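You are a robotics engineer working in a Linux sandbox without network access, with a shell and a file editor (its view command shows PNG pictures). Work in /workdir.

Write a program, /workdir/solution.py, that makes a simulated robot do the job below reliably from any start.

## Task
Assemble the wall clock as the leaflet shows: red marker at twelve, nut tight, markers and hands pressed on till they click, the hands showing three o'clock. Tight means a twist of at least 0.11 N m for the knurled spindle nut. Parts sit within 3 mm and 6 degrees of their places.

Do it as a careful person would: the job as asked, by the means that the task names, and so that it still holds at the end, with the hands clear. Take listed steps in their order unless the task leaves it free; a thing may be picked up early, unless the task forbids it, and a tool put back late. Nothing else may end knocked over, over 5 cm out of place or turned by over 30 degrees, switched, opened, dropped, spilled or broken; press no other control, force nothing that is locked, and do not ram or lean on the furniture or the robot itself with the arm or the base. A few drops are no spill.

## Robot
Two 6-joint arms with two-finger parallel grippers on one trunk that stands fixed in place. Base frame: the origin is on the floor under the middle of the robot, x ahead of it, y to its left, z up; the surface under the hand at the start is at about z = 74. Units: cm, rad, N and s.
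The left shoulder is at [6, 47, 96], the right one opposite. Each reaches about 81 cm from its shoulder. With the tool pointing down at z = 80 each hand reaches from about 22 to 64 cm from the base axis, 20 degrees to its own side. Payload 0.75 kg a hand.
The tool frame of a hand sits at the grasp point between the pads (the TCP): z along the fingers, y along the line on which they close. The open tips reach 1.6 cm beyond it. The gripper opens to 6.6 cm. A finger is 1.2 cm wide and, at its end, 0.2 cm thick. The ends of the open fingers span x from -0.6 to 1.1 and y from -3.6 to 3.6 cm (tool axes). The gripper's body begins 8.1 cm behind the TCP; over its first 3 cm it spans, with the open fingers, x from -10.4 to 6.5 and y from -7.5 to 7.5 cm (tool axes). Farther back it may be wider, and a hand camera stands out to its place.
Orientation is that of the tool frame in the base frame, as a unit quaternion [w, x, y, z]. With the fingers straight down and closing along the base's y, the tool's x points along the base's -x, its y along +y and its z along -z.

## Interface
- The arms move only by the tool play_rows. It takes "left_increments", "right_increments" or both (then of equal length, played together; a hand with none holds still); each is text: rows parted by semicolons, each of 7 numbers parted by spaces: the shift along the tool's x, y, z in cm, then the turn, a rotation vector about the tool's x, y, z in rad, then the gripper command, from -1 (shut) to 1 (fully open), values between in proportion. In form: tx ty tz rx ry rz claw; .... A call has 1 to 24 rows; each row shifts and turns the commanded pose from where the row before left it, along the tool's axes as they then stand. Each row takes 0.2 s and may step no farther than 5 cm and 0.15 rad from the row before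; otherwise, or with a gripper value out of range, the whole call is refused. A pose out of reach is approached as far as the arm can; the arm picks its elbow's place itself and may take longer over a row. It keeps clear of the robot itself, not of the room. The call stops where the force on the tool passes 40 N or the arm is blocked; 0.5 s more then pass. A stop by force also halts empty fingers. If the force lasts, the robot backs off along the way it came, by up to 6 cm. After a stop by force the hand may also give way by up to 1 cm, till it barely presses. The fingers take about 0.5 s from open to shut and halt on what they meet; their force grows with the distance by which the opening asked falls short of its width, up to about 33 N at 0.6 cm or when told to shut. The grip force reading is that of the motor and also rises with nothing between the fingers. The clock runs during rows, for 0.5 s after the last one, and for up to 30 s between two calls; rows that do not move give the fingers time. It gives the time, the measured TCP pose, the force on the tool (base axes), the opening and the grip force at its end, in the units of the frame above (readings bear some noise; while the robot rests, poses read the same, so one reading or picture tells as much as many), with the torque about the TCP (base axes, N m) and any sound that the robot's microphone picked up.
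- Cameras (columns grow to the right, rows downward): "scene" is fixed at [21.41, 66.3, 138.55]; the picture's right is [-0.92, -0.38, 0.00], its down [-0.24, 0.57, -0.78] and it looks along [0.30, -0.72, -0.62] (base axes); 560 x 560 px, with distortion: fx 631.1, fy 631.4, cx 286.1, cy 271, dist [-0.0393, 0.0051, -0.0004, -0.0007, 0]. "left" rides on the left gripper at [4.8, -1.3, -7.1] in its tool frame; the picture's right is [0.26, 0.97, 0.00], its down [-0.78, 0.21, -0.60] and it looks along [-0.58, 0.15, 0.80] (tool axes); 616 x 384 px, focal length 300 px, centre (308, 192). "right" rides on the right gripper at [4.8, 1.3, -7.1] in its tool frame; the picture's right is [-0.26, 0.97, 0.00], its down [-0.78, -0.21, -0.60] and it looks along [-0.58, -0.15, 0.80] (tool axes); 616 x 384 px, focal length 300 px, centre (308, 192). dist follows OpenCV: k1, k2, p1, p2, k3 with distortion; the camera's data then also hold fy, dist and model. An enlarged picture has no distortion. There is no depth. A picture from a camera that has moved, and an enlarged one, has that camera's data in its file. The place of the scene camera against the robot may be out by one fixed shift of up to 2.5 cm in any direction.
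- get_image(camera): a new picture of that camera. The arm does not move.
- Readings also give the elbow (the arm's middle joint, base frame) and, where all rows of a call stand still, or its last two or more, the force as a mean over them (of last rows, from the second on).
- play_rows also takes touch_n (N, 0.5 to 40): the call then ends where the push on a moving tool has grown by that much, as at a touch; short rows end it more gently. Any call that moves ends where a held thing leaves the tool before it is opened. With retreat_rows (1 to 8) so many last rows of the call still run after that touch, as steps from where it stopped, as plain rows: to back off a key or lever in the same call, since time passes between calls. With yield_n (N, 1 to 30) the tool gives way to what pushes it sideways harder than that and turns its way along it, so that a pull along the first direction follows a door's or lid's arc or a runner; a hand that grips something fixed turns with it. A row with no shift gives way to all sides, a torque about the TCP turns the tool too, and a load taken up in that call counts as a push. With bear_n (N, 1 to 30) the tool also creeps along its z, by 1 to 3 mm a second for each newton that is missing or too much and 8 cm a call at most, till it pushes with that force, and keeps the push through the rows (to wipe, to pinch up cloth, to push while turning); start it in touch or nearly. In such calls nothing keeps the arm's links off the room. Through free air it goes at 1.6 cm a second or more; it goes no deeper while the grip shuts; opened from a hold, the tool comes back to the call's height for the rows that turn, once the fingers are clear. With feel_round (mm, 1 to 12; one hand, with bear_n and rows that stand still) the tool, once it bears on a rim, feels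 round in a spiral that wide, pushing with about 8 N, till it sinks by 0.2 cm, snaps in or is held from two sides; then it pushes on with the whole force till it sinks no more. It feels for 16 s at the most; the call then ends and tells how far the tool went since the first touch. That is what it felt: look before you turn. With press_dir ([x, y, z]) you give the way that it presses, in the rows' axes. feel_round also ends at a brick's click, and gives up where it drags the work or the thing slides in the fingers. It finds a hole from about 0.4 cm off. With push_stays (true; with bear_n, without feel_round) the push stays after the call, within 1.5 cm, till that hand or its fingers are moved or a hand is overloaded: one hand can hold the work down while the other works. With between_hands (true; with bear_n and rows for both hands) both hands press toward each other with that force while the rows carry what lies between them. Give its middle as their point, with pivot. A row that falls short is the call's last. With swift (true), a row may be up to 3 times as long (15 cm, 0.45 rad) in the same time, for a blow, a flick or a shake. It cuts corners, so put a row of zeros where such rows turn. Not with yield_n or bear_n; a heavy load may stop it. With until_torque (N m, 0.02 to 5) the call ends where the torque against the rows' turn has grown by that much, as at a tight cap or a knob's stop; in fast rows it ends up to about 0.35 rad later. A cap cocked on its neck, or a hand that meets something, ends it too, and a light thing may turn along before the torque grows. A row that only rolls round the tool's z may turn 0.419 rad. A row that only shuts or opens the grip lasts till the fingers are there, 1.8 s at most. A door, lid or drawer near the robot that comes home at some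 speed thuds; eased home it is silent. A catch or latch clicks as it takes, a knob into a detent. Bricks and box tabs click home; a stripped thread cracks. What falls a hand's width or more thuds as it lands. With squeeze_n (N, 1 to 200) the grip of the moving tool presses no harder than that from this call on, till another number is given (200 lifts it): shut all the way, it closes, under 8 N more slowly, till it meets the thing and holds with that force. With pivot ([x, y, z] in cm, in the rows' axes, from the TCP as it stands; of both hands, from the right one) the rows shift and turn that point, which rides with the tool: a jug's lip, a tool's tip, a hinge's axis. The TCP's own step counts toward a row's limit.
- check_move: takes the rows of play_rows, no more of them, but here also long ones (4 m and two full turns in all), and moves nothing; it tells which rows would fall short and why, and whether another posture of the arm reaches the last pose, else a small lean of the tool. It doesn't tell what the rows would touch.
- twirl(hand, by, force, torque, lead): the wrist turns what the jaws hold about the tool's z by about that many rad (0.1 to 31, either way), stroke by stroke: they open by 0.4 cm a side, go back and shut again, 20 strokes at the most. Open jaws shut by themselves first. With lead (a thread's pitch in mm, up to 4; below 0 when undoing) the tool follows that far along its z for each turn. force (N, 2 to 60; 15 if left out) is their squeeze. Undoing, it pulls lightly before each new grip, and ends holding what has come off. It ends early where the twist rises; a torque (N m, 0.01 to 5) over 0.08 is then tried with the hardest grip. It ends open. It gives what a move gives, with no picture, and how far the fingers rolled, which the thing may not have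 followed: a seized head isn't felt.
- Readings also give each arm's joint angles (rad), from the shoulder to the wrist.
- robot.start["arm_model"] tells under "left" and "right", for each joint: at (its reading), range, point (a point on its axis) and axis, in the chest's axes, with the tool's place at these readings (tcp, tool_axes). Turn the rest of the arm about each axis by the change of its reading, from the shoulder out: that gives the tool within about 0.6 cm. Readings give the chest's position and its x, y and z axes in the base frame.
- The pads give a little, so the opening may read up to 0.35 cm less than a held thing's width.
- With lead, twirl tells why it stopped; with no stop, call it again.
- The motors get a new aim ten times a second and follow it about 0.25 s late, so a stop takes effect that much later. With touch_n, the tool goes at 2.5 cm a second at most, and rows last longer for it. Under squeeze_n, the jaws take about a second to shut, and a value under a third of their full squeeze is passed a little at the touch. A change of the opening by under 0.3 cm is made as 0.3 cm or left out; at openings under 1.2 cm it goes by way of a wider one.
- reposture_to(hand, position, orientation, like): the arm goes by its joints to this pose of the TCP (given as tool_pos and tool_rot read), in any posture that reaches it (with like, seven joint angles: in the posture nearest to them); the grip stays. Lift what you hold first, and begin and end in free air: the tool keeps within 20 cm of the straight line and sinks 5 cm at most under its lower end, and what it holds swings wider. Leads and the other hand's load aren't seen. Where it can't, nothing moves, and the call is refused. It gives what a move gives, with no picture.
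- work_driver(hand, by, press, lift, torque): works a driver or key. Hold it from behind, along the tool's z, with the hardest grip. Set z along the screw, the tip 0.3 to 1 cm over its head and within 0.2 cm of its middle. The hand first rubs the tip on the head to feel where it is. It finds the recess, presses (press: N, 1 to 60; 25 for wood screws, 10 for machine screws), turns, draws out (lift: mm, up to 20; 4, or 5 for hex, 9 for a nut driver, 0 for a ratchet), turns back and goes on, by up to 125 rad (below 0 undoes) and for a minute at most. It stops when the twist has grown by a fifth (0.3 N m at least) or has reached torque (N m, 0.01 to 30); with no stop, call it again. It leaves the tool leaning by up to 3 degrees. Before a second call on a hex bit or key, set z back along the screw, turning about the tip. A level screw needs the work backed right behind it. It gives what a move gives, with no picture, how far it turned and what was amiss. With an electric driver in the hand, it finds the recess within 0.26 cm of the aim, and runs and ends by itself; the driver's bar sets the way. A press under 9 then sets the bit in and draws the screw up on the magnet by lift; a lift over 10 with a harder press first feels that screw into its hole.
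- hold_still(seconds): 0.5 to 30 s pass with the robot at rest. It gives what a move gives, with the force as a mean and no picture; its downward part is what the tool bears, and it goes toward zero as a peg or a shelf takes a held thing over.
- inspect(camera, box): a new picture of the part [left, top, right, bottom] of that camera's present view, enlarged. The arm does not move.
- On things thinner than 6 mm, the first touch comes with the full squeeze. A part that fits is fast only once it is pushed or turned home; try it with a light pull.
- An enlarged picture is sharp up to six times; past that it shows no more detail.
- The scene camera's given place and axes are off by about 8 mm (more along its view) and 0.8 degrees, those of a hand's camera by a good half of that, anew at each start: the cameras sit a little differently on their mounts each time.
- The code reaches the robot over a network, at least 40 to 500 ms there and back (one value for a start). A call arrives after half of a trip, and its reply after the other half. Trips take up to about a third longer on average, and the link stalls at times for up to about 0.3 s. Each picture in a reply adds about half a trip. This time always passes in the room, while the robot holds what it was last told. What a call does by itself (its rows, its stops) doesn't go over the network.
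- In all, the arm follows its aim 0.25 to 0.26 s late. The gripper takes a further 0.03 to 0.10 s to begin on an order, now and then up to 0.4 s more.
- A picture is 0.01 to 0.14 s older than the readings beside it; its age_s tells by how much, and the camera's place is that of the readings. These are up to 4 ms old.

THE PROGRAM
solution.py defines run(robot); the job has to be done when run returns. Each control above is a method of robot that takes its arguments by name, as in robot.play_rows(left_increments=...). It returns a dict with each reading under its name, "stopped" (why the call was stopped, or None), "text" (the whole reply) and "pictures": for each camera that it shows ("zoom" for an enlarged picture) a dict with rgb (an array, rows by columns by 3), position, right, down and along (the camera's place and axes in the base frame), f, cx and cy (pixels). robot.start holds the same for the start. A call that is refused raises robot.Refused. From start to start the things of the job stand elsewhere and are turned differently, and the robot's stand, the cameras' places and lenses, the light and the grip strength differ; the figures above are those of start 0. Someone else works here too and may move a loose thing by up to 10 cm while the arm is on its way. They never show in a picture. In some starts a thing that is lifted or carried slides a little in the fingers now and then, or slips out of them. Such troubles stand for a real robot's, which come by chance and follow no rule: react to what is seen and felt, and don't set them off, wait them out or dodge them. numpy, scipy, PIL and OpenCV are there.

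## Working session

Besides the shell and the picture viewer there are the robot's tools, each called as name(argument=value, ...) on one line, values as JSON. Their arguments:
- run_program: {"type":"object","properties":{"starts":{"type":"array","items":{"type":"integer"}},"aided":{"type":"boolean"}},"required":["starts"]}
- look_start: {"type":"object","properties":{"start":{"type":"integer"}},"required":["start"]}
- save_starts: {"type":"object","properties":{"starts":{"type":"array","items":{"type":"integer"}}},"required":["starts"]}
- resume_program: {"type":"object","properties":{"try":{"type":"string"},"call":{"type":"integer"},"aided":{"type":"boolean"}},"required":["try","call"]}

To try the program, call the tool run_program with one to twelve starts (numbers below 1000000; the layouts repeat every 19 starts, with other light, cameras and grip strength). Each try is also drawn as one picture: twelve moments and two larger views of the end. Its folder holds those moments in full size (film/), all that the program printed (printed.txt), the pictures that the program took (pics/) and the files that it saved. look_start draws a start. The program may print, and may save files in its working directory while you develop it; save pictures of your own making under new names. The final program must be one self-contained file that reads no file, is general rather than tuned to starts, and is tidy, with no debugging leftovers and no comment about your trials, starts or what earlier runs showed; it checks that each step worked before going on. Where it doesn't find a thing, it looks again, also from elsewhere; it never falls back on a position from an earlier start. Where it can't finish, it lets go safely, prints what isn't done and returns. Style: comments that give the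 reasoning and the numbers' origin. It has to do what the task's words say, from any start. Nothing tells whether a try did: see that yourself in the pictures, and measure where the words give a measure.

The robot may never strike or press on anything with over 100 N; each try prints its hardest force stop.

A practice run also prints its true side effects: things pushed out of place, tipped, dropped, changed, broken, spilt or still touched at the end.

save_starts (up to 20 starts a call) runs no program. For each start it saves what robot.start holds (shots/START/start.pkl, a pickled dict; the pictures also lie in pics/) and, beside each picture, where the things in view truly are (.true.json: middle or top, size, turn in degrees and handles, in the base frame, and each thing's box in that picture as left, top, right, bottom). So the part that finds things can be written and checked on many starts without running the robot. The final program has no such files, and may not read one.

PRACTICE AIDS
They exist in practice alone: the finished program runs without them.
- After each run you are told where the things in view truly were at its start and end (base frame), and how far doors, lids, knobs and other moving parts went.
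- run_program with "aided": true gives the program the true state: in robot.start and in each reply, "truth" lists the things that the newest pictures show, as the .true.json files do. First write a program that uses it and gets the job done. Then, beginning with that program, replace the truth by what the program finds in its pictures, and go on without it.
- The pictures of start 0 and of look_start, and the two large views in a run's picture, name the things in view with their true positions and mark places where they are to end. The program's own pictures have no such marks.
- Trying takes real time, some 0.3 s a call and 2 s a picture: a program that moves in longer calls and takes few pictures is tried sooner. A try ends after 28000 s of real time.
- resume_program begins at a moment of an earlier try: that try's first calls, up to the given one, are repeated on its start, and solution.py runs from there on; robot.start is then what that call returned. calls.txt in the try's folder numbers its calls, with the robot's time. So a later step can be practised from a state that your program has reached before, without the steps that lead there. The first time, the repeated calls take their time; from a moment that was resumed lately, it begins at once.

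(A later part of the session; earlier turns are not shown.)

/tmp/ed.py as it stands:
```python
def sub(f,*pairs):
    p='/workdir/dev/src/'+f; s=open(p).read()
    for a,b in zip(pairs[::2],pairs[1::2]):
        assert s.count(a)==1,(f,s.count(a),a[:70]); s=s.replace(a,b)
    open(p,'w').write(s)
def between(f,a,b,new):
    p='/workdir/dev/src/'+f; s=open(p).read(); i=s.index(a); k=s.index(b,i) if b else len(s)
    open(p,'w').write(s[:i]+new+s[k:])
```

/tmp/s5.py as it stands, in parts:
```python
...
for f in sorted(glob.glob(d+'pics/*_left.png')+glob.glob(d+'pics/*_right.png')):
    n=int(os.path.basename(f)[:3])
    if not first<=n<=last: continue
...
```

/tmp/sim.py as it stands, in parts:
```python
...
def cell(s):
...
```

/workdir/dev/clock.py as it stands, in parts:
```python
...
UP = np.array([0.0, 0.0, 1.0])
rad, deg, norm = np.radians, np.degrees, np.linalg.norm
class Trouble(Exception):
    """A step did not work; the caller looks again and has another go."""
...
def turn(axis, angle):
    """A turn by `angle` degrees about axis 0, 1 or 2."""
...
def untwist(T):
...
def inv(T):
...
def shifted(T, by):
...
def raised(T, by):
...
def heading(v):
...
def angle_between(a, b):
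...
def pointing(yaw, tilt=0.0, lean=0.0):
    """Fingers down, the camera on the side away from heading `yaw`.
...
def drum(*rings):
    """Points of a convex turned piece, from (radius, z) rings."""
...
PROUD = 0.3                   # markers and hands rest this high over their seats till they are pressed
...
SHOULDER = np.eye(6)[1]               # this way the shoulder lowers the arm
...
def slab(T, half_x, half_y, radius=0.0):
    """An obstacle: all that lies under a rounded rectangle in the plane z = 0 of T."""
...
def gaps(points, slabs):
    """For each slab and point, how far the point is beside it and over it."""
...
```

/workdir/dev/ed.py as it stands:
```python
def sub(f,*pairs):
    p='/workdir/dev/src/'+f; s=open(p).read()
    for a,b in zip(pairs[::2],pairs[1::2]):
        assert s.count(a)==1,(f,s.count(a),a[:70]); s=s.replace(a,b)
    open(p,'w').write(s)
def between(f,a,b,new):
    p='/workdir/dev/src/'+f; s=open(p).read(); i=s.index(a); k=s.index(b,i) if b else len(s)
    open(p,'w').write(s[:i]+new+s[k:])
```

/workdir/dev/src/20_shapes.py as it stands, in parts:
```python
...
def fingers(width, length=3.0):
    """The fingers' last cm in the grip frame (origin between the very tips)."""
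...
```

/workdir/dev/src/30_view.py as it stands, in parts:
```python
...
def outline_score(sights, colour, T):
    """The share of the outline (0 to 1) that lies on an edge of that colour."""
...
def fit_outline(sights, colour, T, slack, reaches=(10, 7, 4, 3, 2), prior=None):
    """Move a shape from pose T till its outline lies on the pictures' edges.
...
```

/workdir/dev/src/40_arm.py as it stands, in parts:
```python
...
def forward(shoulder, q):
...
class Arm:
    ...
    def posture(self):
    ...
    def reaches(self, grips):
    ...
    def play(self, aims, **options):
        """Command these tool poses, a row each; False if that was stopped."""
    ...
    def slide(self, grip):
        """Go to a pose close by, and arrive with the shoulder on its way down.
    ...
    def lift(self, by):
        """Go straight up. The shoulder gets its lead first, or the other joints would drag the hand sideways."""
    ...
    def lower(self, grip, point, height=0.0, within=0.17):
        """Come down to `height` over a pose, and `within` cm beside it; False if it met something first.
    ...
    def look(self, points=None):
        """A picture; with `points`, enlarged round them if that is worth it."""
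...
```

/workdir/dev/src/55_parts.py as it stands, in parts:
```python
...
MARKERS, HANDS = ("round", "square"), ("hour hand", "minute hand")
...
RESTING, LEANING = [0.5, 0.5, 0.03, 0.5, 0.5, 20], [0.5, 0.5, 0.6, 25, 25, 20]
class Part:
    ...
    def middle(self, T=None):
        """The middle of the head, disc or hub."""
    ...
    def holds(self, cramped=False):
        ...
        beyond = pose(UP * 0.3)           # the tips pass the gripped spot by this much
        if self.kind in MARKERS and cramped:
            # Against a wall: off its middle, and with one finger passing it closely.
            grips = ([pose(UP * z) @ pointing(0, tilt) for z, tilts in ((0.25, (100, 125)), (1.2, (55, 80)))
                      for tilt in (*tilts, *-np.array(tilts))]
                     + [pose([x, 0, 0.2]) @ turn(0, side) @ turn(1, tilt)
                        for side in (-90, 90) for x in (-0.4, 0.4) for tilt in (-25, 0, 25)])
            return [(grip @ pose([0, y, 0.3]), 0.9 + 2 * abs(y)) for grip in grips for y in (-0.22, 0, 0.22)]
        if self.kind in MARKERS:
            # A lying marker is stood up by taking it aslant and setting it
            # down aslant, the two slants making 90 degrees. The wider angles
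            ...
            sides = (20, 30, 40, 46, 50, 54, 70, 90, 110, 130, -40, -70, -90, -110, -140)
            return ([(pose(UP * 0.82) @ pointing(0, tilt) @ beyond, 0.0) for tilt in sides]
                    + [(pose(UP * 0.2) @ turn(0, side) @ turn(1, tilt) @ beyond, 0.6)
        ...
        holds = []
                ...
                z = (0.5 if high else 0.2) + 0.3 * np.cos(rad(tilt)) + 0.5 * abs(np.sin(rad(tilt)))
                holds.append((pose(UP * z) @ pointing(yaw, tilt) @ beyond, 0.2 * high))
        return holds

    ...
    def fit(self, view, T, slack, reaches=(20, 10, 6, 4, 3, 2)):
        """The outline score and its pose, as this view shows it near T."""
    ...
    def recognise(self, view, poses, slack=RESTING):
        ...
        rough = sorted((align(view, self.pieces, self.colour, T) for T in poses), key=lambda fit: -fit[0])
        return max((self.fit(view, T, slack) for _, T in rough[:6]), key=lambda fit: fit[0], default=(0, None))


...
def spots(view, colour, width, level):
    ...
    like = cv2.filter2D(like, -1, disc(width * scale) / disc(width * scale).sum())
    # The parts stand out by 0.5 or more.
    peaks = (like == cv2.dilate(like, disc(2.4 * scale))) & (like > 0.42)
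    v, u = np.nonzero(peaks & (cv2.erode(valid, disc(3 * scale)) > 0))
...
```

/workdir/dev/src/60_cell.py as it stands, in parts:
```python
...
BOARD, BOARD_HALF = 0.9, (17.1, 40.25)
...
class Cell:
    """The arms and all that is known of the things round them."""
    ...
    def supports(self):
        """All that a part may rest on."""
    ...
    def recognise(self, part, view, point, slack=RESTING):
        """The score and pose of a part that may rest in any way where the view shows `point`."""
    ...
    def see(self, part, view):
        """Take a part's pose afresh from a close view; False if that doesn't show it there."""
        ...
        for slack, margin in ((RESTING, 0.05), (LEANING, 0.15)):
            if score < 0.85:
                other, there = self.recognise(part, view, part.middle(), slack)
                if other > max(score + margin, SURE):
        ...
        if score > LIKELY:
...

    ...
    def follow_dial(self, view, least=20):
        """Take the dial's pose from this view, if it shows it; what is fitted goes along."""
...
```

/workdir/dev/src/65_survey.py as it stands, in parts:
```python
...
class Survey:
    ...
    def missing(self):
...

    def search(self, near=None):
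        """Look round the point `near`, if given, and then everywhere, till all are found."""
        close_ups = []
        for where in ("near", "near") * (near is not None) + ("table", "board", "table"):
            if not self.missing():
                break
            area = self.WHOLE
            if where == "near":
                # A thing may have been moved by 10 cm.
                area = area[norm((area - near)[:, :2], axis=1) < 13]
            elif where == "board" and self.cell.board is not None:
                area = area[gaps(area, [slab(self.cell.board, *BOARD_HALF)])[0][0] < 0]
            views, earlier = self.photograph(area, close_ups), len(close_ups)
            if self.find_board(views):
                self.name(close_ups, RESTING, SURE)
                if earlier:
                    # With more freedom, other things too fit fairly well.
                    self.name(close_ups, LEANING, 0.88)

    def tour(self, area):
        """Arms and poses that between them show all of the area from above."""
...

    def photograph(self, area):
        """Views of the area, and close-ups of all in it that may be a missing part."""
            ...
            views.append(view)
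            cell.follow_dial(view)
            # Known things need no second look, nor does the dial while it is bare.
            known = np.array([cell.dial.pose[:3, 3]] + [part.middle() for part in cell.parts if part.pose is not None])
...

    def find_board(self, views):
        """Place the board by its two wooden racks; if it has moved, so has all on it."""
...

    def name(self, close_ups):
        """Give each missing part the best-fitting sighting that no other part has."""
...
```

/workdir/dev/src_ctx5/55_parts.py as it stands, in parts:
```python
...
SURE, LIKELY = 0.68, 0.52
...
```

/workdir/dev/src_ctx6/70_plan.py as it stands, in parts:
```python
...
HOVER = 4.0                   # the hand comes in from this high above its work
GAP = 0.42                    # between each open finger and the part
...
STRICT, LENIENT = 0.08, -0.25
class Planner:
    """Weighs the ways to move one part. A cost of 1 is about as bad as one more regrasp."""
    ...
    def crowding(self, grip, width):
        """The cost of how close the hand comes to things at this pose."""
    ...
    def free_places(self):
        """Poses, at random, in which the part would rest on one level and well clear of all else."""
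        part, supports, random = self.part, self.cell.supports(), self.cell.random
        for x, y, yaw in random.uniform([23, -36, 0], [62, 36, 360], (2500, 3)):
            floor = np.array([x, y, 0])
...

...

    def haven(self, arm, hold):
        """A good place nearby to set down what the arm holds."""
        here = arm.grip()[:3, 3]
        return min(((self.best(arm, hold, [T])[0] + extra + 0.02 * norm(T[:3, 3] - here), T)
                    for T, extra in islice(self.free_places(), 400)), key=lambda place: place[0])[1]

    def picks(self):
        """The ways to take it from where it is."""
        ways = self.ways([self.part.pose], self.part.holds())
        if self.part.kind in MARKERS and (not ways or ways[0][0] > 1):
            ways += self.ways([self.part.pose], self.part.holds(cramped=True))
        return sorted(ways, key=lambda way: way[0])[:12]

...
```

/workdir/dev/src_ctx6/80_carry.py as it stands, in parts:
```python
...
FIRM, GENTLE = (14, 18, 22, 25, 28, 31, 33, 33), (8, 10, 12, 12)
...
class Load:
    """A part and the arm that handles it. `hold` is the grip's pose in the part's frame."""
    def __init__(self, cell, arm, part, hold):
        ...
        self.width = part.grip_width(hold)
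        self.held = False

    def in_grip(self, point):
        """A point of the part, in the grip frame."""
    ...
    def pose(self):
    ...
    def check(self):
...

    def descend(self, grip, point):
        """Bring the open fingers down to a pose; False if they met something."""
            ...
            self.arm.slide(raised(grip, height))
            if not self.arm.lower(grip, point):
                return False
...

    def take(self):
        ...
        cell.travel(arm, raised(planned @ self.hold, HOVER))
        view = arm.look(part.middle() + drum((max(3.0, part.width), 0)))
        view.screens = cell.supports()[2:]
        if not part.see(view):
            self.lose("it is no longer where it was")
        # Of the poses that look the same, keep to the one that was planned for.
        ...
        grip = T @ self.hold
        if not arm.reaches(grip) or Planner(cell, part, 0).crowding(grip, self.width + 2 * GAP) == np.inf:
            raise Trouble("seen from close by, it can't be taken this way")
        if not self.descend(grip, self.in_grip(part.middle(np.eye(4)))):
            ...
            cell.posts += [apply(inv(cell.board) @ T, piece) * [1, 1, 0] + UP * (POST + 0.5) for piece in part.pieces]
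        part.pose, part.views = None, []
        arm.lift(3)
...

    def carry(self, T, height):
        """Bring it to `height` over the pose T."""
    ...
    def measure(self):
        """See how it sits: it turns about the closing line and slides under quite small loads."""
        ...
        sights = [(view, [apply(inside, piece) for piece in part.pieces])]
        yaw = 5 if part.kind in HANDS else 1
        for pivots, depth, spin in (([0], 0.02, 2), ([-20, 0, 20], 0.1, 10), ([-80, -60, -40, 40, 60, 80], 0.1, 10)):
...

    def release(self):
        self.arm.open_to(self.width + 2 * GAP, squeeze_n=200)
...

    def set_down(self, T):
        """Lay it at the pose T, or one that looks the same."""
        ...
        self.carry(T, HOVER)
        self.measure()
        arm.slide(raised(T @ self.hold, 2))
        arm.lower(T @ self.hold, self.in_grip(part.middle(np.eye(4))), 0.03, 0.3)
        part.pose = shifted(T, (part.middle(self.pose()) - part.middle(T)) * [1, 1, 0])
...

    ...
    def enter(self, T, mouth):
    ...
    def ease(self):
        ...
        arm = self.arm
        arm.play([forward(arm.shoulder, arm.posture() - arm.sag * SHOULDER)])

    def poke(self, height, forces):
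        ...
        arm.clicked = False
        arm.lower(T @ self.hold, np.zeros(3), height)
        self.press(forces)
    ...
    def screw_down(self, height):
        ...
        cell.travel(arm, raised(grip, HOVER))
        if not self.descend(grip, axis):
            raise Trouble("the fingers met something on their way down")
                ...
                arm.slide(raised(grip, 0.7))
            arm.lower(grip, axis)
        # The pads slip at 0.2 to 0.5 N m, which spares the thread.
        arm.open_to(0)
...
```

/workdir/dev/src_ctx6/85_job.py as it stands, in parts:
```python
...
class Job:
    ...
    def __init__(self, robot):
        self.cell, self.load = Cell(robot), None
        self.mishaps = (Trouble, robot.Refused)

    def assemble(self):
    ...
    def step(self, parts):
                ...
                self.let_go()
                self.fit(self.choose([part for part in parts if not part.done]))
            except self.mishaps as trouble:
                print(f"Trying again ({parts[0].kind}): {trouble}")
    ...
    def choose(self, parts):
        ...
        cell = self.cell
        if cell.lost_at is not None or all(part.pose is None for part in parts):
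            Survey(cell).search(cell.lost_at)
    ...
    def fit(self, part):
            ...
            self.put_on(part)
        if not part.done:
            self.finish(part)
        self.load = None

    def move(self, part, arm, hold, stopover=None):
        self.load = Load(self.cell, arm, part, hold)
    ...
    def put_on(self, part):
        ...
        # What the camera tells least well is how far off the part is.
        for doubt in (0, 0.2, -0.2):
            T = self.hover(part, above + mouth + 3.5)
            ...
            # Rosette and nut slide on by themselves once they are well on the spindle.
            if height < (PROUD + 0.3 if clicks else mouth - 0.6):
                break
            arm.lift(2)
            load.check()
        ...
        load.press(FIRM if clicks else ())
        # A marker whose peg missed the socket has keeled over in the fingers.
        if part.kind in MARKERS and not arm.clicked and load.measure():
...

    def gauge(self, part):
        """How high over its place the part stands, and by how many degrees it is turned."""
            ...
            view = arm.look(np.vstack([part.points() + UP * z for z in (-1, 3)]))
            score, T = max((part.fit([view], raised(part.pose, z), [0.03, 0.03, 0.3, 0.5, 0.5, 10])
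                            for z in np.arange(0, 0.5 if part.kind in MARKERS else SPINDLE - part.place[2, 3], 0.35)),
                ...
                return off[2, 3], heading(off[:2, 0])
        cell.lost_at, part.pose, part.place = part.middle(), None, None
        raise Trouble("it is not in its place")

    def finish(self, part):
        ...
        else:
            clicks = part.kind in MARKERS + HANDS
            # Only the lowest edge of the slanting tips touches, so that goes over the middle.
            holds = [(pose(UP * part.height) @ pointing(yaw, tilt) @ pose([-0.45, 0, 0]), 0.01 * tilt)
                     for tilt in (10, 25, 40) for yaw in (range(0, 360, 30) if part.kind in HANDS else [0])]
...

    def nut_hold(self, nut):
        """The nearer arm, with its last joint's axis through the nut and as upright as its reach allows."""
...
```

```bash
cd /workdir; python3 /tmp/s.py 035_start4 | cut -c1-120; python3 /tmp/s2.py 035_start4 6 $(python3 /tmp/s.py 035_start4 | grep green | grep -o "([0-9]*)" | tr -d '()' | head -4 | paste -sd,)
```

```text
centre roset [62. 18. 76.] 0 (101) 102 (117) (123) (126) (128) (129) (130) 159 210 225 284
round hour m [46. 20. 77.] 0 (102) (112) (120) (122) (132) 163 170 (198) (210) 225 (288)
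round hour m [40. 29. 76.] 90 (117) (120) (122) (163) 170 182 (195) (225) 235
yellow squar [55. 33. 76.] 90 (159) 170 182 (195) 210 (225) (284)
round hour m [51. 20. 77.] 0 (102) (112) (117) (132) (159) 163 198 (210) 225 284
round hour m [56. 24. 76.] 90 (102) (117) (159) (163) (195) (198) (210) 225 284
green square [ 52. -17.  77.] 0 (102) (118) (123) (124) (124) (125) (126) (127) (128) (129) (130) (131) 144 (149)
round hour m [ 44. -14.  76.] 90 (102) (117) (118) (118) (123) (124) (126) (128) (129) (130) (132) (144) 149 255
round hour m [ 39. -22.  76.] 90 (102) 109 (118) (118) (118) (120) (124) (124) (132) 134 144 (149) (248) 255
blue square  [41. 24. 76.] 90 (102) (117) (120) (122) (163) 170 182 235 (288)
round hour m [ 52. -22.  77.] 0 (118) (118) (120) (123) (124) (124) (125) (126) 127 (128) (129) (130) (131) (132)
round hour m [ 57. -28.  76.] 90 (117) (118) 120 (123) (124) (124) (125) (126) (128) (129) (130) (131) (134) (149)
red square h [ 43. -24.  76.] 90 (102) 109 116 (118) (118) (124) (124) (128) (129) (130) (131) (132) 134 (144)
knurled spin [62. 26. 76.] 0 163 210 225 284
short hour h [ 63. -13.  76.] 0 101 (102) (117) (118) (118) (120) (123) (124) (125) (127) 217 (225)Traceback (most recent call last):
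  File "/tmp/s2.py", line 4, in <module>
    f=glob.glob(d+'pics/%03d_*.png'%n)[0]; side='left' if 'left' in f else 'right' if 'right' in f else sys.argv[4]
      ~~~~~~~~~~~~~~~~~~~~~~~~~~~~~~~~^^^
IndexError: list index out of range
```

View /workdir/pics/m.png

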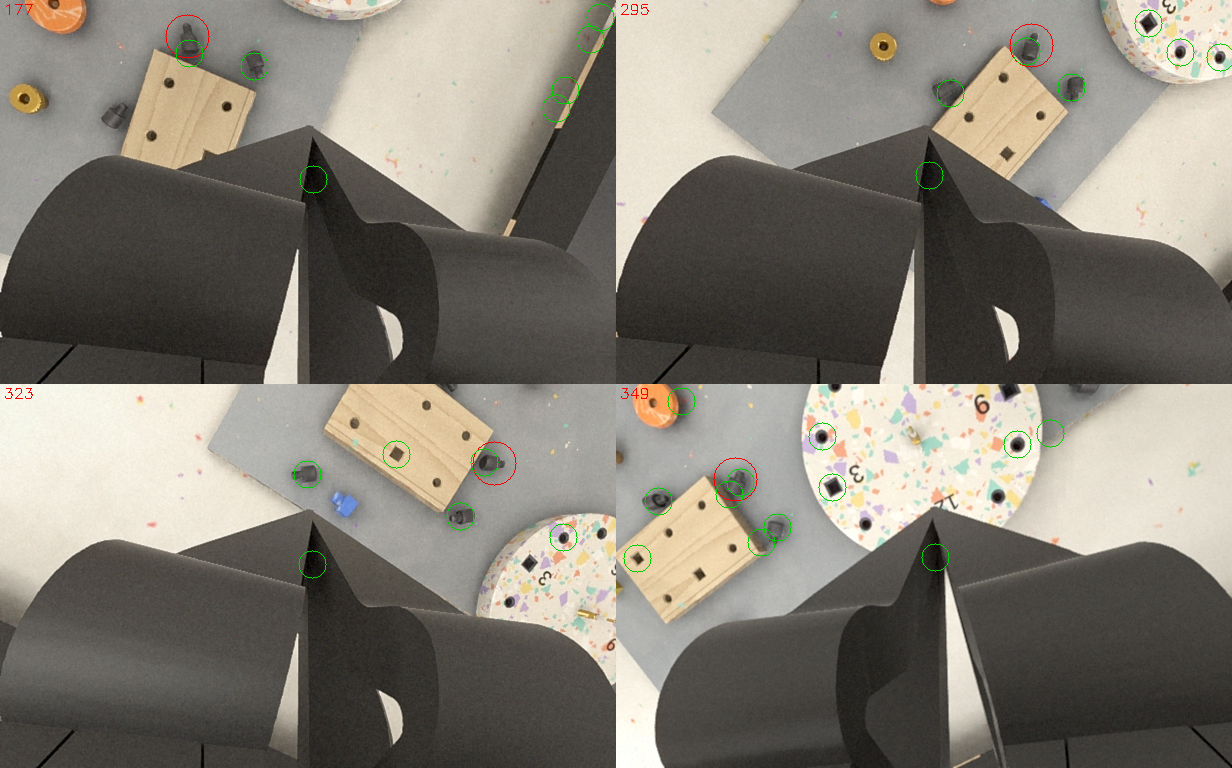

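```bash
cd /workdir; sed -i "s/n=int(os.path.basename(f)\[:3\])/n=int(os.path.basename(f).split('_')[0])/" /tmp/s.py /tmp/s3.py /tmp/s5.py /tmp/sp.py; python3 - <<'E'
import sys; sys.path.insert(0,'/workdir/dev')
from ed import *
between('65_survey.py','    def search(','    def tour(','''    def search(self, near=None):
        """Look round the point `near`, if given, and then everywhere, till all are found."""
        for count, where in enumerate(("near", "near") * (near is not None) + ("table", "board", "table")):
            if not self.missing():
                break
            area = self.WHOLE
            if where == "near":
                # A thing may have been moved by 10 cm.
                area = area[norm((area - near)[:, :2], axis=1) < 13]
            elif where == "board" and self.cell.board is not None:
                area = area[gaps(area, [slab(self.cell.board, *BOARD_HALF)])[0][0] < 0]
            views, close_ups = self.photograph(area)
            if self.find_board(views):
                self.name(close_ups, RESTING, SURE)
                if count:
                    # With more freedom, other things too fit fairly well.
                    self.name(close_ups, LEANING, 0.88)

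''')
between('65_survey.py','    def name(',None,'''    def name(self, close_ups, slack, least):
        """Give each missing part the best-fitting sighting that no other part has."""
        fits = [(*self.cell.recognise(part, view, point, slack), part.name) for view, colour, point in close_ups
                for part in {part.kind: part for part in self.missing() if part.colour == colour}.values()]
        for score, T, name in sorted(fits, key=lambda fit: -fit[0]):
            others = [part.middle() for part in self.cell.parts if part.pose is not None]
            for part in [part for part in self.missing() if part.name == name][:1]:
                if score > least and all(norm(part.middle(T) - other) > 1.3 for other in others):
                    part.pose = T
''')
sub('65_survey.py','            cell.follow_dial(view)\n','            # From this far, a sliver of the dial would give a poor pose.\n            cell.follow_dial(view, 80)\n')
sub('55_parts.py','''        return max((self.fit(view, T, slack) for _, T in rough[:6]), key=lambda fit: fit[0], default=(0, None))
''','''        # In doubt take it to be the higher, on its post: the hand then stays clear of it.
        return max((self.fit(view, T, slack) for _, T in rough[:6]), default=(0, None),
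                   key=lambda fit: fit[0] + 0.04 * fit[1][2, 3])
''','(like > 0.42)','(like > 0.4)','# The parts stand out by 0.5 or more.','# The parts stand out by 0.45 or more, mostly by 0.7.')
sub('60_cell.py','            if score < 0.85:\n','            if score + margin < 1:\n')
between('55_parts.py','        if self.kind in MARKERS and cramped:','        if self.kind in MARKERS:\n            # A lying','''        if self.kind in MARKERS and cramped:
            # Against a wall: off its middle, askew, or with one finger passing it closely.
            grips = ([pose(UP * z) @ pointing(0, side * tilt) for z in (0.25, 1.2)
                      for tilt in (55, 70, 85, 100, 125) for side in (-1, 1)]
                     + [pose([x, 0, 0.2]) @ turn(0, side) @ turn(1, tilt)
                        for side in (-90, 90) for x in (-0.4, 0.4) for tilt in (-25, 0, 25)])
            return [(grip @ turn(2, skew) @ pose([0, y, 0.3]), 0.9 + 2 * abs(y) + 0.03 * abs(skew))
                    for grip in grips for y, skew in ((0, 0), (-0.22, 0), (0.22, 0), (0, -18), (0, 18))]
''')
sub('55_parts.py','''(pose(UP * 0.82) @ pointing(0, tilt) @ beyond, 0.0)''','''(pose(UP * 0.92) @ pointing(0, tilt) @ beyond, 0.0)''','beyond, 0.2 * high))','beyond, 0.6 * high))')
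sub('70_plan.py','random.uniform([23, -36, 0]','random.uniform([27, -36, 0]')
sub('80_carry.py','''        view = arm.look(part.middle() + drum((max(3.0, part.width), 0)))
        view.screens = cell.supports()[2:]
        if not part.see(view):
''','''        if not cell.see(part, arm.look(part.middle() + drum((max(3.0, part.width), 0)))):
''','''        if not arm.reaches(grip) or Planner(cell, part, 0).crowding(grip, self.width + 2 * GAP) == np.inf:
''','''        if (norm(untwist(inv(planned) @ T)[3:]) > rad(25) or not arm.reaches(grip)
                or Planner(cell, part, 0).crowding(grip, self.width + 2 * GAP) == np.inf):
''','part.pose, part.views = None, []','part.pose = None')
between('80_carry.py','        yaw = 5 if part.kind in HANDS else 1','    def release','''        yaw, best = 5 if part.kind in HANDS else 1, (0, None)
        far = [turn(1, angle) for angle in (-80, -60, -40, 40, 60, 80)]
        if part.kind in HANDS:
            # A finger on the blade turns it about its hub.
            far += [inside @ turn(2, angle) @ inv(inside) for angle in range(-60, 61, 15)]
        for starts, depth, spin in (([np.eye(4)], 0.02, 2), ([turn(1, a) for a in (-20, 0, 20)], 0.1, 10), (far, 0.1, 10)):
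            if best[0] < 0.8:
                fits = [fit_outline(sights, part.colour, T, [0.2, 0.05, depth, yaw, spin, yaw],
                                    (30, 20, 10, 6, 4, 3, 2)) for T in starts]
                best = max([best] + [(outline_score(sights, part.colour, T), T) for T in fits], key=lambda fit: fit[0])
        score, T = best
        if score < LIKELY:
            return False
        # Once the outline fits, its size tells the distance. Against where
        # pegs come to rest in their sockets, that comes out 0.05 cm long.
        T = fit_outline(sights, part.colour, T, [0.2, 0.01, 0.5, yaw, 3, yaw], (6, 4, 3, 2, 2))
        self.hold = inv(frame @ raised(T, -0.05) @ inside)
        return True

''')
sub('80_carry.py','''        self.measure()
        arm.slide(raised(T @ self.hold, 2))
''','''        if self.measure() and angle_between(self.pose()[:3, 2], T[:3, 2]) > 20:
            raise Trouble("it has turned in the fingers")
        arm.slide(raised(T @ self.hold, 2))
''')
E
cat dev/src/80_carry.py | sed -n '/def set_down/,/def enter/p'
```

```text
    def set_down(self, T):
        """Lay it at the pose T, or one that looks the same."""
        arm, part = self.arm, self.part
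        T = Planner(self.cell, part, LENIENT).best(arm, self.hold, [T])[1]
        if T is None:
            raise Trouble("it can't be set down there as it is held")
        self.carry(T, HOVER)
        if self.measure() and angle_between(self.pose()[:3, 2], T[:3, 2]) > 20:
            raise Trouble("it has turned in the fingers")
        arm.slide(raised(T @ self.hold, 2))
        arm.lower(T @ self.hold, self.in_grip(part.middle(np.eye(4))), 0.03, 0.3)
        part.pose = shifted(T, (part.middle(self.pose()) - part.middle(T)) * [1, 1, 0])
        self.release()

    def abandon(self):
        """After a mishap: get clear, and set the part down if it is still in the fingers."""
        arm = self.arm
        if not self.held:
            return self.release()
        arm.lift(3)
        self.check()
        self.part.place = None
        self.measure()
        self.set_down(Planner(self.cell, self.part, LENIENT).haven(arm, self.hold))

    def enter(self, T, mouth):
```

```bash
cd /workdir; python3 - <<'E'
import sys; sys.path.insert(0,'/workdir/dev')
from ed import *
between('80_carry.py','    def set_down(','    def enter(','''    def set_down(self, T):
        """Lay it at the pose T, or one that looks the same."""
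        T, hold = Planner(self.cell, self.part, LENIENT).best(self.arm, self.hold, [T])[1], self.hold
        if T is None:
            raise Trouble("it can't be set down there as it is held")
        self.carry(T, HOVER)
        self.measure()
        if norm(untwist(inv(hold) @ self.hold)[3:]) > rad(15):
            raise Trouble("it has turned in the fingers")
        self.lay(T)

    def lay(self, T):
        arm, part = self.arm, self.part
        arm.slide(raised(T @ self.hold, 2))
        arm.lower(T @ self.hold, self.in_grip(part.middle(np.eye(4))), 0.03, 0.3)
        part.pose = shifted(T, (part.middle(self.pose()) - part.middle(T)) * [1, 1, 0])
        self.release()

    def abandon(self):
        """After a mishap: get clear, and set the part down if it is still in the fingers."""
        arm, planner = self.arm, Planner(self.cell, self.part, LENIENT)
        if not self.held:
            return self.release()
        arm.lift(3)
        self.check()
        self.part.place = None
        self.measure()
        # If it has swung too far round for any place, the table will turn it back.
        for self.hold in (self.hold, self.planned):
            T = planner.haven(arm, self.hold)
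            if T is not None:
                self.carry(T, HOVER)
                return self.lay(T)
        raise Trouble("there is no place to set it down")

''')
sub('80_carry.py','        self.held = False\n\n    def in_grip','        self.planned, self.held = hold, False\n\n    def in_grip',
"arm.play([forward(arm.shoulder, arm.posture() - arm.sag * SHOULDER)])","arm.play([forward(arm.shoulder, arm.posture() - 0.005 * SHOULDER)])",
'''        if not self.descend(grip, axis):''','''        if not self.descend(grip, axis, 0.08):''','            arm.lower(grip, axis)\n','            arm.lower(grip, axis, within=0.08)\n',
'def descend(self, grip, point):','def descend(self, grip, point, within=0.17):','if not self.arm.lower(grip, point):','if not self.arm.lower(grip, point, within=within):',
'arm.lower(T @ self.hold, np.zeros(3), height)','arm.lower(T @ self.hold, np.zeros(3), height, 0.1)')
between('70_plan.py','    def haven(','    def picks(','''    def haven(self, arm, hold):
        """A good place nearby to set down what the arm holds, or None."""
        found = (np.inf, None)
        for T, extra in islice(self.free_places(), 400):
            extra += 0.02 * norm((T - arm.grip())[:3, 3])
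            cost, T = self.best(arm, hold, [T], found[0] - extra)
            if T is not None:
                found = (cost + extra, T)
        return found[1]

''')
sub('85_job.py','''        self.cell, self.load = Cell(robot), None
''','''        self.cell, self.load = Cell(robot), None
        self.unheard = 0          # parts taken to be caught, though no snap stands for them
''','''                self.fit(self.choose([part for part in parts if not part.done]))
''','''                self.fit(self.choose([part for part in parts if not part.done]))
''','''        if not part.done:
            self.finish(part)
        self.load = None
''','''        if not part.done:
            self.finish(part)
        self.load = None
        self.press_again(part)
''','''        if cell.lost_at is not None or all(part.pose is None for part in parts):''','''        if cell.lost_at is not None or all(part.pose is None or part.tries > 1 for part in parts):''',
'''        for doubt in (0, 0.2, -0.2):''','''        for doubt in (0, 0.2, -0.2, 0):''',
'''            if height < (PROUD + 0.3 if clicks else mouth - 0.6):
                break
''','''            if height < (PROUD + 0.3 if clicks else mouth - 0.6) and self.points_right(part, T):
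                break
''')
between('85_job.py',"        # A marker whose peg missed","    def gauge(",'''        part.pose = T
        load.release()
        part.clicked = clicks and arm.clicked
        part.done = part.clicked and part.kind in MARKERS

    def points_right(self, part, T):
        """A hand clicks on at any angle, so see that it has not turned in the fingers on its way down."""
        load = self.load
        if part.kind not in HANDS or load.arm.clicked or not load.measure():
            return True
        return abs(heading((inv(T) @ load.pose())[:2, 0])) < 3

''')
between('85_job.py',"        else:\n            clicks = part.kind in MARKERS + HANDS\n            # Only","    def nut_hold(",'''        else:
            clicked = self.poke(part, height)
            part.clicked = part.kind in MARKERS + HANDS and (clicked or self.gauge(part)[0] < HOME)

    def poke(self, part, height):
        """Press with the fingertips on a part that stands `height` over its place; True if it clicks."""
        # Only the lowest edge of the slanting tips touches, so that goes over the middle.
        holds = [(pose(UP * part.height) @ pointing(yaw, tilt) @ pose([-0.45, 0, 0]), 0.01 * tilt)
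                 for tilt in (10, 25, 40) for yaw in (range(0, 360, 30) if part.kind in HANDS else [0])]
        ways = Planner(self.cell, part, LENIENT).ways([part.pose], holds)
        if not ways:
            raise Trouble("there is no room to press it")
        _, arm, hold = ways[0]
        self.load = Load(self.cell, arm, part, hold)
        self.load.poke(height, FIRM if part.kind in MARKERS + HANDS else GENTLE)
        self.load = None
        return arm.clicked

    def press_again(self, part):
        """If fewer catches hold, by the sounds, than parts have clicked, press those round this part again.

        A part that has popped out of its catch looks just as it did before.
        """
        fitted = [other for other in self.cell.parts if other.clicked and other.place is not None]

        def unheard():
            return len(fitted) - sum(arm.catches for arm in self.cell.arms)

        if part.pose is not None:
            for other in sorted(fitted, key=lambda other: norm(other.middle() - part.middle()))[:4]:
                # The minute hand covers the hour hand.
                if unheard() > self.unheard and (other is part or other.kind in MARKERS):
                    self.poke(other, self.gauge(other)[0])
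            self.unheard = unheard()

''')
sub('85_job.py','''        cell.lost_at, part.pose, part.place = part.middle(), None, None
''','''        cell.lost_at, part.pose, part.place = part.middle(), None, None
        part.clicked = part.done = False
''','part.fit([view], raised','part.fit(view, raised')
E
dev/build.sh; sed -n '/def step/,/def let_go/p;/def fit/,/def move/p;/def put_on/,/def nut_hold/p' dev/src/85_job.py
```

```text
    def step(self, parts):
        for _ in range(len(parts) + SPARE_TRIES):
            if all(part.done for part in parts):
                break
            try:
                self.let_go()
                self.fit(self.choose([part for part in parts if not part.done]))
            except self.mishaps as trouble:
                print(f"Trying again ({parts[0].kind}): {trouble}")
        if not all(part.done for part in parts):
            raise Trouble("too many mishaps in one step")

    def let_go(self):
    def fit(self, part):
        part.tries += 1
        if part.place is None:
            # A dropped marker may have landed in a socket that is right for it.
            for T in self.goals(part):
                if norm(part.middle() - part.middle(T)) < 0.6 and angle_between(part.pose[:3, 2], T[:3, 2]) < 15:
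                    part.place = inv(self.cell.dial.pose) @ T
        if part.place is None:
            self.fetch(part)
            self.put_on(part)
        if not part.done:
            self.finish(part)
        self.load = None
        self.press_again(part)

    def move(self, part, arm, hold, stopover=None):
    def put_on(self, part):
        """Put the held part in its socket or on the spindle, and press it if it is to click."""
        cell, load, arm = self.cell, self.load, self.load.arm
        clicks, above = part.kind in MARKERS + HANDS, NUT_TRAVEL * (part.kind == "nut")
        mouth = PEG if part.kind in MARKERS else SPINDLE - SEATS[part.kind][2, 3] - above
        # What the camera tells least well is how far off the part is.
        for doubt in (0, 0.2, -0.2, 0):
            T = self.hover(part, above + mouth + 3.5)
            sight = (T - arm.camera())[:3, 3] * [1, 1, 0]
            part.place, arm.clicked = inv(cell.dial.pose) @ T, False
            height = load.enter(shifted(T, above * UP + doubt * sight / norm(sight)), mouth)
            # Rosette and nut slide on by themselves once they are well on the spindle.
            if height < (PROUD + 0.3 if clicks else mouth - 0.6) and self.points_right(part, T):
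                break
            arm.lift(2)
            load.check()
            part.place = None
        else:
            raise Trouble("it would not go in")
        load.press(FIRM if clicks else ())
        part.pose = T
        load.release()
        part.clicked = clicks and arm.clicked
        part.done = part.clicked and part.kind in MARKERS

    def points_right(self, part, T):
        """A hand clicks on at any angle, so see that it has not turned in the fingers on its way down."""
        load = self.load
        if part.kind not in HANDS or load.arm.clicked or not load.measure():
            return True
        return abs(heading((inv(T) @ load.pose())[:2, 0])) < 3

    def gauge(self, part):
        """How high over its place the part stands, and by how many degrees it is turned."""
        cell = self.cell
        arms = sorted(cell.arms, key=lambda arm: arm.parked)
        spots = [(arm, grip) for arm in arms for grip in cell.viewpoints(arm, part.middle(), [17], [5, 20], 18)[:9:4]]
        for arm, grip in spots[:4]:
            arm.open_to(FULL_WIDTH)
            cell.travel(arm, grip)
            if not cell.follow_dial(arm.look()):
                continue
            view = arm.look(np.vstack([part.points() + UP * z for z in (-1, 3)]))
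            score, T = max((part.fit(view, raised(part.pose, z), [0.03, 0.03, 0.3, 0.5, 0.5, 10])
                            for z in np.arange(0, 0.5 if part.kind in MARKERS else SPINDLE - part.place[2, 3], 0.35)),
                           key=lambda fit: fit[0])
            if score > LIKELY:
                off = inv(part.pose) @ T
                return off[2, 3], heading(off[:2, 0])
        cell.lost_at, part.pose, part.place = part.middle(), None, None
        part.clicked = part.done = False
        raise Trouble("it is not in its place")

    def finish(self, part):
        """See how a part sits in its place, and bring it home."""
        self.load = None
        height, turned = self.gauge(part)
        if part.kind == "nut" and height < NUT_TRAVEL + 0.25:
            self.load = self.nut_hold(part)
            tight = self.load.screw_down(height)
            self.load = None
            part.done = tight and self.gauge(part)[0] < HOME
        elif part.kind == "rosette" and height < HOME or part.clicked:
            part.done = True
        else:
            clicked = self.poke(part, height)
            part.clicked = part.kind in MARKERS + HANDS and (clicked or self.gauge(part)[0] < HOME)

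    def poke(self, part, height):
        """Press with the fingertips on a part that stands `height` over its place; True if it clicks."""
        # Only the lowest edge of the slanting tips touches, so that goes over the middle.
        holds = [(pose(UP * part.height) @ pointing(yaw, tilt) @ pose([-0.45, 0, 0]), 0.01 * tilt)
                 for tilt in (10, 25, 40) for yaw in (range(0, 360, 30) if part.kind in HANDS else [0])]
        ways = Planner(self.cell, part, LENIENT).ways([part.pose], holds)
        if not ways:
            raise Trouble("there is no room to press it")
        _, arm, hold = ways[0]
        self.load = Load(self.cell, arm, part, hold)
        self.load.poke(height, FIRM if part.kind in MARKERS + HANDS else GENTLE)
        self.load = None
        return arm.clicked

    def press_again(self, part):
        """If fewer catches hold, by the sounds, than parts have clicked, press those round this part again.

        A part that has popped out of its catch looks just as it did before.
        """
        fitted = [other for other in self.cell.parts if other.clicked and other.place is not None]

        def unheard():
            return len(fitted) - sum(arm.catches for arm in self.cell.arms)

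        if part.pose is not None:
            for other in sorted(fitted, key=lambda other: norm(other.middle() - part.middle()))[:4]:
                # The minute hand covers the hour hand.
                if unheard() > self.unheard and (other is part or other.kind in MARKERS):
                    self.poke(other, self.gauge(other)[0])
            self.unheard = unheard()

    def nut_hold(self, nut):
```

```bash
cd /workdir; wc -l dev/src/*.py; cat dev/build.sh; cat dev/probe.py; ls runs | tail -8
```

```text
  103 dev/src/10_geometry.py
   80 dev/src/20_shapes.py
  195 dev/src/30_view.py
  319 dev/src/40_arm.py
   42 dev/src/45_room.py
  145 dev/src/50_dial.py
  131 dev/src/55_parts.py
  213 dev/src/60_cell.py
  122 dev/src/65_survey.py
  129 dev/src/70_plan.py
  247 dev/src/80_carry.py
  264 dev/src/85_job.py
 1990 total
#!/bin/bash
cd /workdir/dev; python3 - <<'P'
import glob
open('clock.py','w').write('\n\n\n'.join(open(f).read().strip('\n') for f in sorted(glob.glob('src/*.py')))+'\n')
P
python3 -m py_compile clock.py
"""Development harness: runs the job of dev/clock.py with logging."""
import sys,os,pickle,time,copy,builtins,traceback,json,glob; sys.path.insert(0,'/workdir/dev')
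import clock
from clock import *
np.set_printoptions(precision=2,suppress=True,linewidth=200)
class S: t=0; n=0; log=None; trace=None; score=0; fit=None; truth={}; job=None; pics=[]; pushes=[]; npic=0
def dump(o,name): pickle.dump(o,open(name,'wb'))
def log(*a):
    if S.log: print('%4d %6.1f'%(S.n,S.t),*a,file=S.log,flush=True); print('#',*a,file=S.trace)
def txt(r): return [l for l in r['text'].split('\n') if not l.startswith(('left','right','time','chest')) and l.strip()]
def ints(v): return ' '.join('%d'%x for x in np.round(v))
def true_things(s):
    T={}
    for f in glob.glob(f'/workdir/shots/{s%19}/pics/*.true.json'):
        for t in json.load(open(f))['things']: T[(t['name'],tuple(t['centre']))]=t
    return list(T.values())
class Spy:
    def __init__(s,r,n=0): s.r=r; s.start=r.start; s.Refused=r.Refused; S.n=n
    def __getattr__(s,k):
        f=getattr(s.r,k)
        def g(**a):
            S.n+=1
            try: r=f(**a)
            except s.Refused as e: log('REFUSED',k,e); raise
            S.t=r.get('time',S.t)
            if r.get('truth') and r.get('pictures'): S.truth=r['truth']
            h=re.findall('heard: .*',r['text'])
            if h: log('   HEARD',h)
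            if k=='play_rows':
                ex=[l for l in txt(r) if 'heard' not in l and 'so far' not in l and 'torque grew' not in l]
                if ex: log('   TEXT',ex)
            return r
        return g
def wrap_method(cls,name):
    def deco(f):
        old=getattr(cls,name); setattr(cls,name,lambda self,*a,**k:f(old,self,*a,**k))
    return deco
_os=clock.outline_score
def _score(*a): S.score=_os(*a); return S.score
clock.outline_score=_score
_ls=clock.least_squares
def _lsq(*a,**k): S.fit=_ls(*a,**k); return S.fit
clock.least_squares=_lsq
def _print(*a): log('!!',*a); builtins.print('%d'%S.n,*a)
clock.print=_print
def near_truth(part,T=None):
    T=part.pose if T is None else T
    P=np.vstack(part.pieces); m=apply(T,(P.min(0)+P.max(0))/2); key=part.kind.split()[0]
    ts=[t for t in S.truth if key in t['name'] or key=='minute' and 'long' in t['name']]
    if not ts: return 'no truth'
    t=min(ts,key=lambda t:norm(t['centre']-m)); return 'vs truth [%s] tilt %d/%d'%(ints((m-t['centre'])*10),angle_between(T[:3,2],UP),t['tilt'])
def keep(tag,view,pieces,T):
    v=copy.copy(view); v.maps={}; S.pics.append((S.n,tag,v,pieces,T))
@wrap_method(Arm,'play')
def _(old,a,aims,**k):
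    q0=a.command(); p0=a.tool[:3,3].copy(); a0=a.aim[:3,3].copy(); r=old(a,aims,**k); qc=a.command(); f=lambda v:' '.join('%4d'%x for x in np.round(v))
    if S.trace: print('%4d %s %-7s'%(S.n,a.side[0],sys._getframe(2).f_code.co_name[:7]),'cmd',f((a.aim[:3,3]-a0)*10),'| mv',f((a.tool[:3,3]-p0)*10),'| dqc',f((qc-q0)[:5]*1e3),'| lag',f((qc-a.posture())[:5]*1e3),'| F',f(a.force),'q2 %.2f z %.2f w %.2f tq %.2f'%(qc[2],a.grip()[2,3],a.width,a.twist),'snap'*('snap' in a.reply['text']),file=S.trace,flush=True)
    return r
@wrap_method(Arm,'find_fingers')
def _(old,a): r=old(a); log('fingers',a.side,r,'%.2f'%S.score); return r
@wrap_method(Cell,'calibrate')
def _(old,c):
    r=old(c); m=norm(S.fit.fun[:-30].reshape(-1,6),axis=1) if len(S.fit.x)==36 else np.zeros(1)
    log('calibrate',r,len(m),'median %.1f'%np.median(m),np.sort(m)[-3:],'dial',c.dial.pose[:3,3],'tilt %.1f'%angle_between(c.dial.pose[:3,2],UP)); return r
@wrap_method(Cell,'follow_dial')
def _(old,c,v):
    b=c.dial.pose; r=old(c,v); d=untwist(inv(b)@c.dial.pose)
    if (not r and sys._getframe(2).f_code.co_name!='photograph') or norm(d[:3])>0.2 or deg(norm(d[3:]))>1: log('   dial',r,ints(d[:3]*10),deg(d[3:]).round(1))
    return r
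@wrap_method(Survey,'search')
def _(old,s,near=None):
    miss=s.missing(); log('search',near,[p.name for p in miss] if len(miss)<16 else 'all'); r=old(s,near); log('searched',r,len(s.eyes),'views')
    now=S.truth
    if len(miss)==16: S.truth=true_things(int(os.getcwd().split('start')[-1]))
    for p in miss:
        if p.pose is None: log('   MISSING',p.name)
        else: log('   %-21s'%p.name,p.middle().round(1),near_truth(p))
    S.truth=now; return r
@wrap_method(Cell,"see")
def _(old,c,p,v):
    b=p.pose; r=old(c,p,v)
    if sys._getframe(2).f_code.co_name=='take':
        log('   see',r,'moved',ints((p.middle()-p.middle(b))*10),'%.2f'%_os([(v,p.pieces)],p.colour,p.pose),near_truth(p)); keep('see',v,p.pieces,p.pose)
    return r
@wrap_method(Job,'move')
def _(old,j,p,a,hold,stop=None):
    log('  move',p.name,a.side,'from',p.middle().round(1),'tilt %d'%angle_between(p.pose[:3,2],UP),'hold %d'%(angle_between(hold[:3,2],-UP)*np.sign(hold[0,2]+1e-9)),'' if stop is None else 'stopover %s tilt %d'%(stop[:3,3].round(1),angle_between(stop[:3,2],UP)))
    return old(j,p,a,hold,stop)
@wrap_method(Load,'descend')
def _(old,l,G,pt):
    n=S.n; r=old(l,G,pt); a=l.arm; log('   down',r,((apply(a.grip(),pt)-apply(G,pt))*10).round(1),'F',ints(a.force),'calls',S.n-n,'q2 %.2f'%a.posture()[2]); return r
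@wrap_method(Arm,'look')
def _(old,a,*k): S.view=old(a,*k); return S.view
@wrap_method(Load,'measure')
def _(old,l):
    h=l.hold; r=old(l); D=inv(l.hold)@h; v=copy.copy(S.view); v.camera=l.arm.eye; m=l.part.middle(np.eye(4))
    log('   inhand',r,((apply(inv(l.hold),m)-apply(inv(h),m))*10).round(1),deg(untwist(D)[3:]).round(1),'%.2f'%_os([(v,l.part.pieces)],l.part.colour,inv(l.hold)),'w',l.arm.width); keep('hand',v,l.part.pieces,inv(l.hold)); return r
@wrap_method(Arm,'push')
def _(old,a,f): r=old(a,f); S.pushes.append(f); return r
@wrap_method(Load,'enter')
def _(old,l,T,mouth):
    S.pushes=[]; n=S.n; r=old(l,T,mouth); a=l.arm; pt=l.in_grip(-UP*PEG*(l.part.kind in MARKERS)); G=T@l.hold
    log('   enter',((apply(a.grip(),pt)-apply(G,pt))*10).round(1),'F',ints(a.force),'pushes',len(S.pushes),'calls',S.n-n,'q2 %.2f q4 %.2f'%tuple(a.posture()[[2,4]]),'tilt %d'%angle_between(a.grip()[:3,2],-UP),'hour %.0f'%(-heading((inv(l.cell.dial.pose)@T)[:2,3])/30%12)); return r
@wrap_method(Load,'press')
def _(old,l,forces):
    S.pushes=[]; z=l.arm.grip()[2,3]; r=old(l,forces)
    if forces: log('   press',l.arm.clicked,S.pushes[-1:],'sank %.1f'%((z-l.arm.grip()[2,3])*10))
    return r
@wrap_method(Load,'screw_down')
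def _(old,l,h):
    n=S.n; r=old(l,h); log('   screw',r,'calls',S.n-n); return r
@wrap_method(Job,'gauge')
def _(old,j,p):
    T=p.pose
    try: r=old(j,p)
    finally: keep('gauge',S.view,p.pieces,T if p.pose is None else p.pose)
    log('   gauge',np.round(r,2),near_truth(p)); return r
@wrap_method(Job,'fit')
def _(old,j,p):
    save(j,'job_%d.pkl'%S.n); log('FIT',p.name,'try',p.tries+1); return old(j,p)
def save(j,name):
    c=j.cell; r=c.robot; m=j.mishaps; c.robot=j.mishaps=None
    for a in c.arms: a.robot=None
    dump(j,name); c.robot=r; j.mishaps=m
    for a in c.arms: a.robot=r
def load(robot,path):
    st=pickle.load(open('/workdir/shots/0/start.pkl','rb')); now=robot.start
    robot.start={**st,**now,'pictures':st['pictures']}
    j=pickle.load(open(path,'rb')); j.cell.robot=robot; j.mishaps=(Trouble,robot.Refused)
    for a in j.cell.arms: a.robot=robot; a.__dict__.setdefault('catches',0)
    return j
def job(robot,resume=None,steps=STEPS):
    S.log=open('log.txt','w'); S.trace=open('trace.txt','w'); t0=time.time(); c0=time.process_time()
    robot=Spy(robot,int(resume.split('_')[-1][:-4]) if resume else 0)
    try:
        if resume:
            j=load(robot,resume)
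            try:
                for k in steps: j.step([p for p in j.cell.parts if p.kind==k])
            except j.mishaps as e: _print('Giving up',e)
            j.leave(); _print('left',[p.name for p in j.cell.parts if not p.done])
        else: clock.run(robot)
    except Exception: traceback.print_exc(file=sys.stdout); log(traceback.format_exc())
    dump(S.pics,'pics.pkl'); builtins.print('calls',S.n,'robot s',S.t,'real %.0f cpu %.0f'%(time.time()-t0,time.process_time()-c0))
033_start0
034_start0
035_start1
035_start3
035_start4
035_start7
036_start0
037_start4
```

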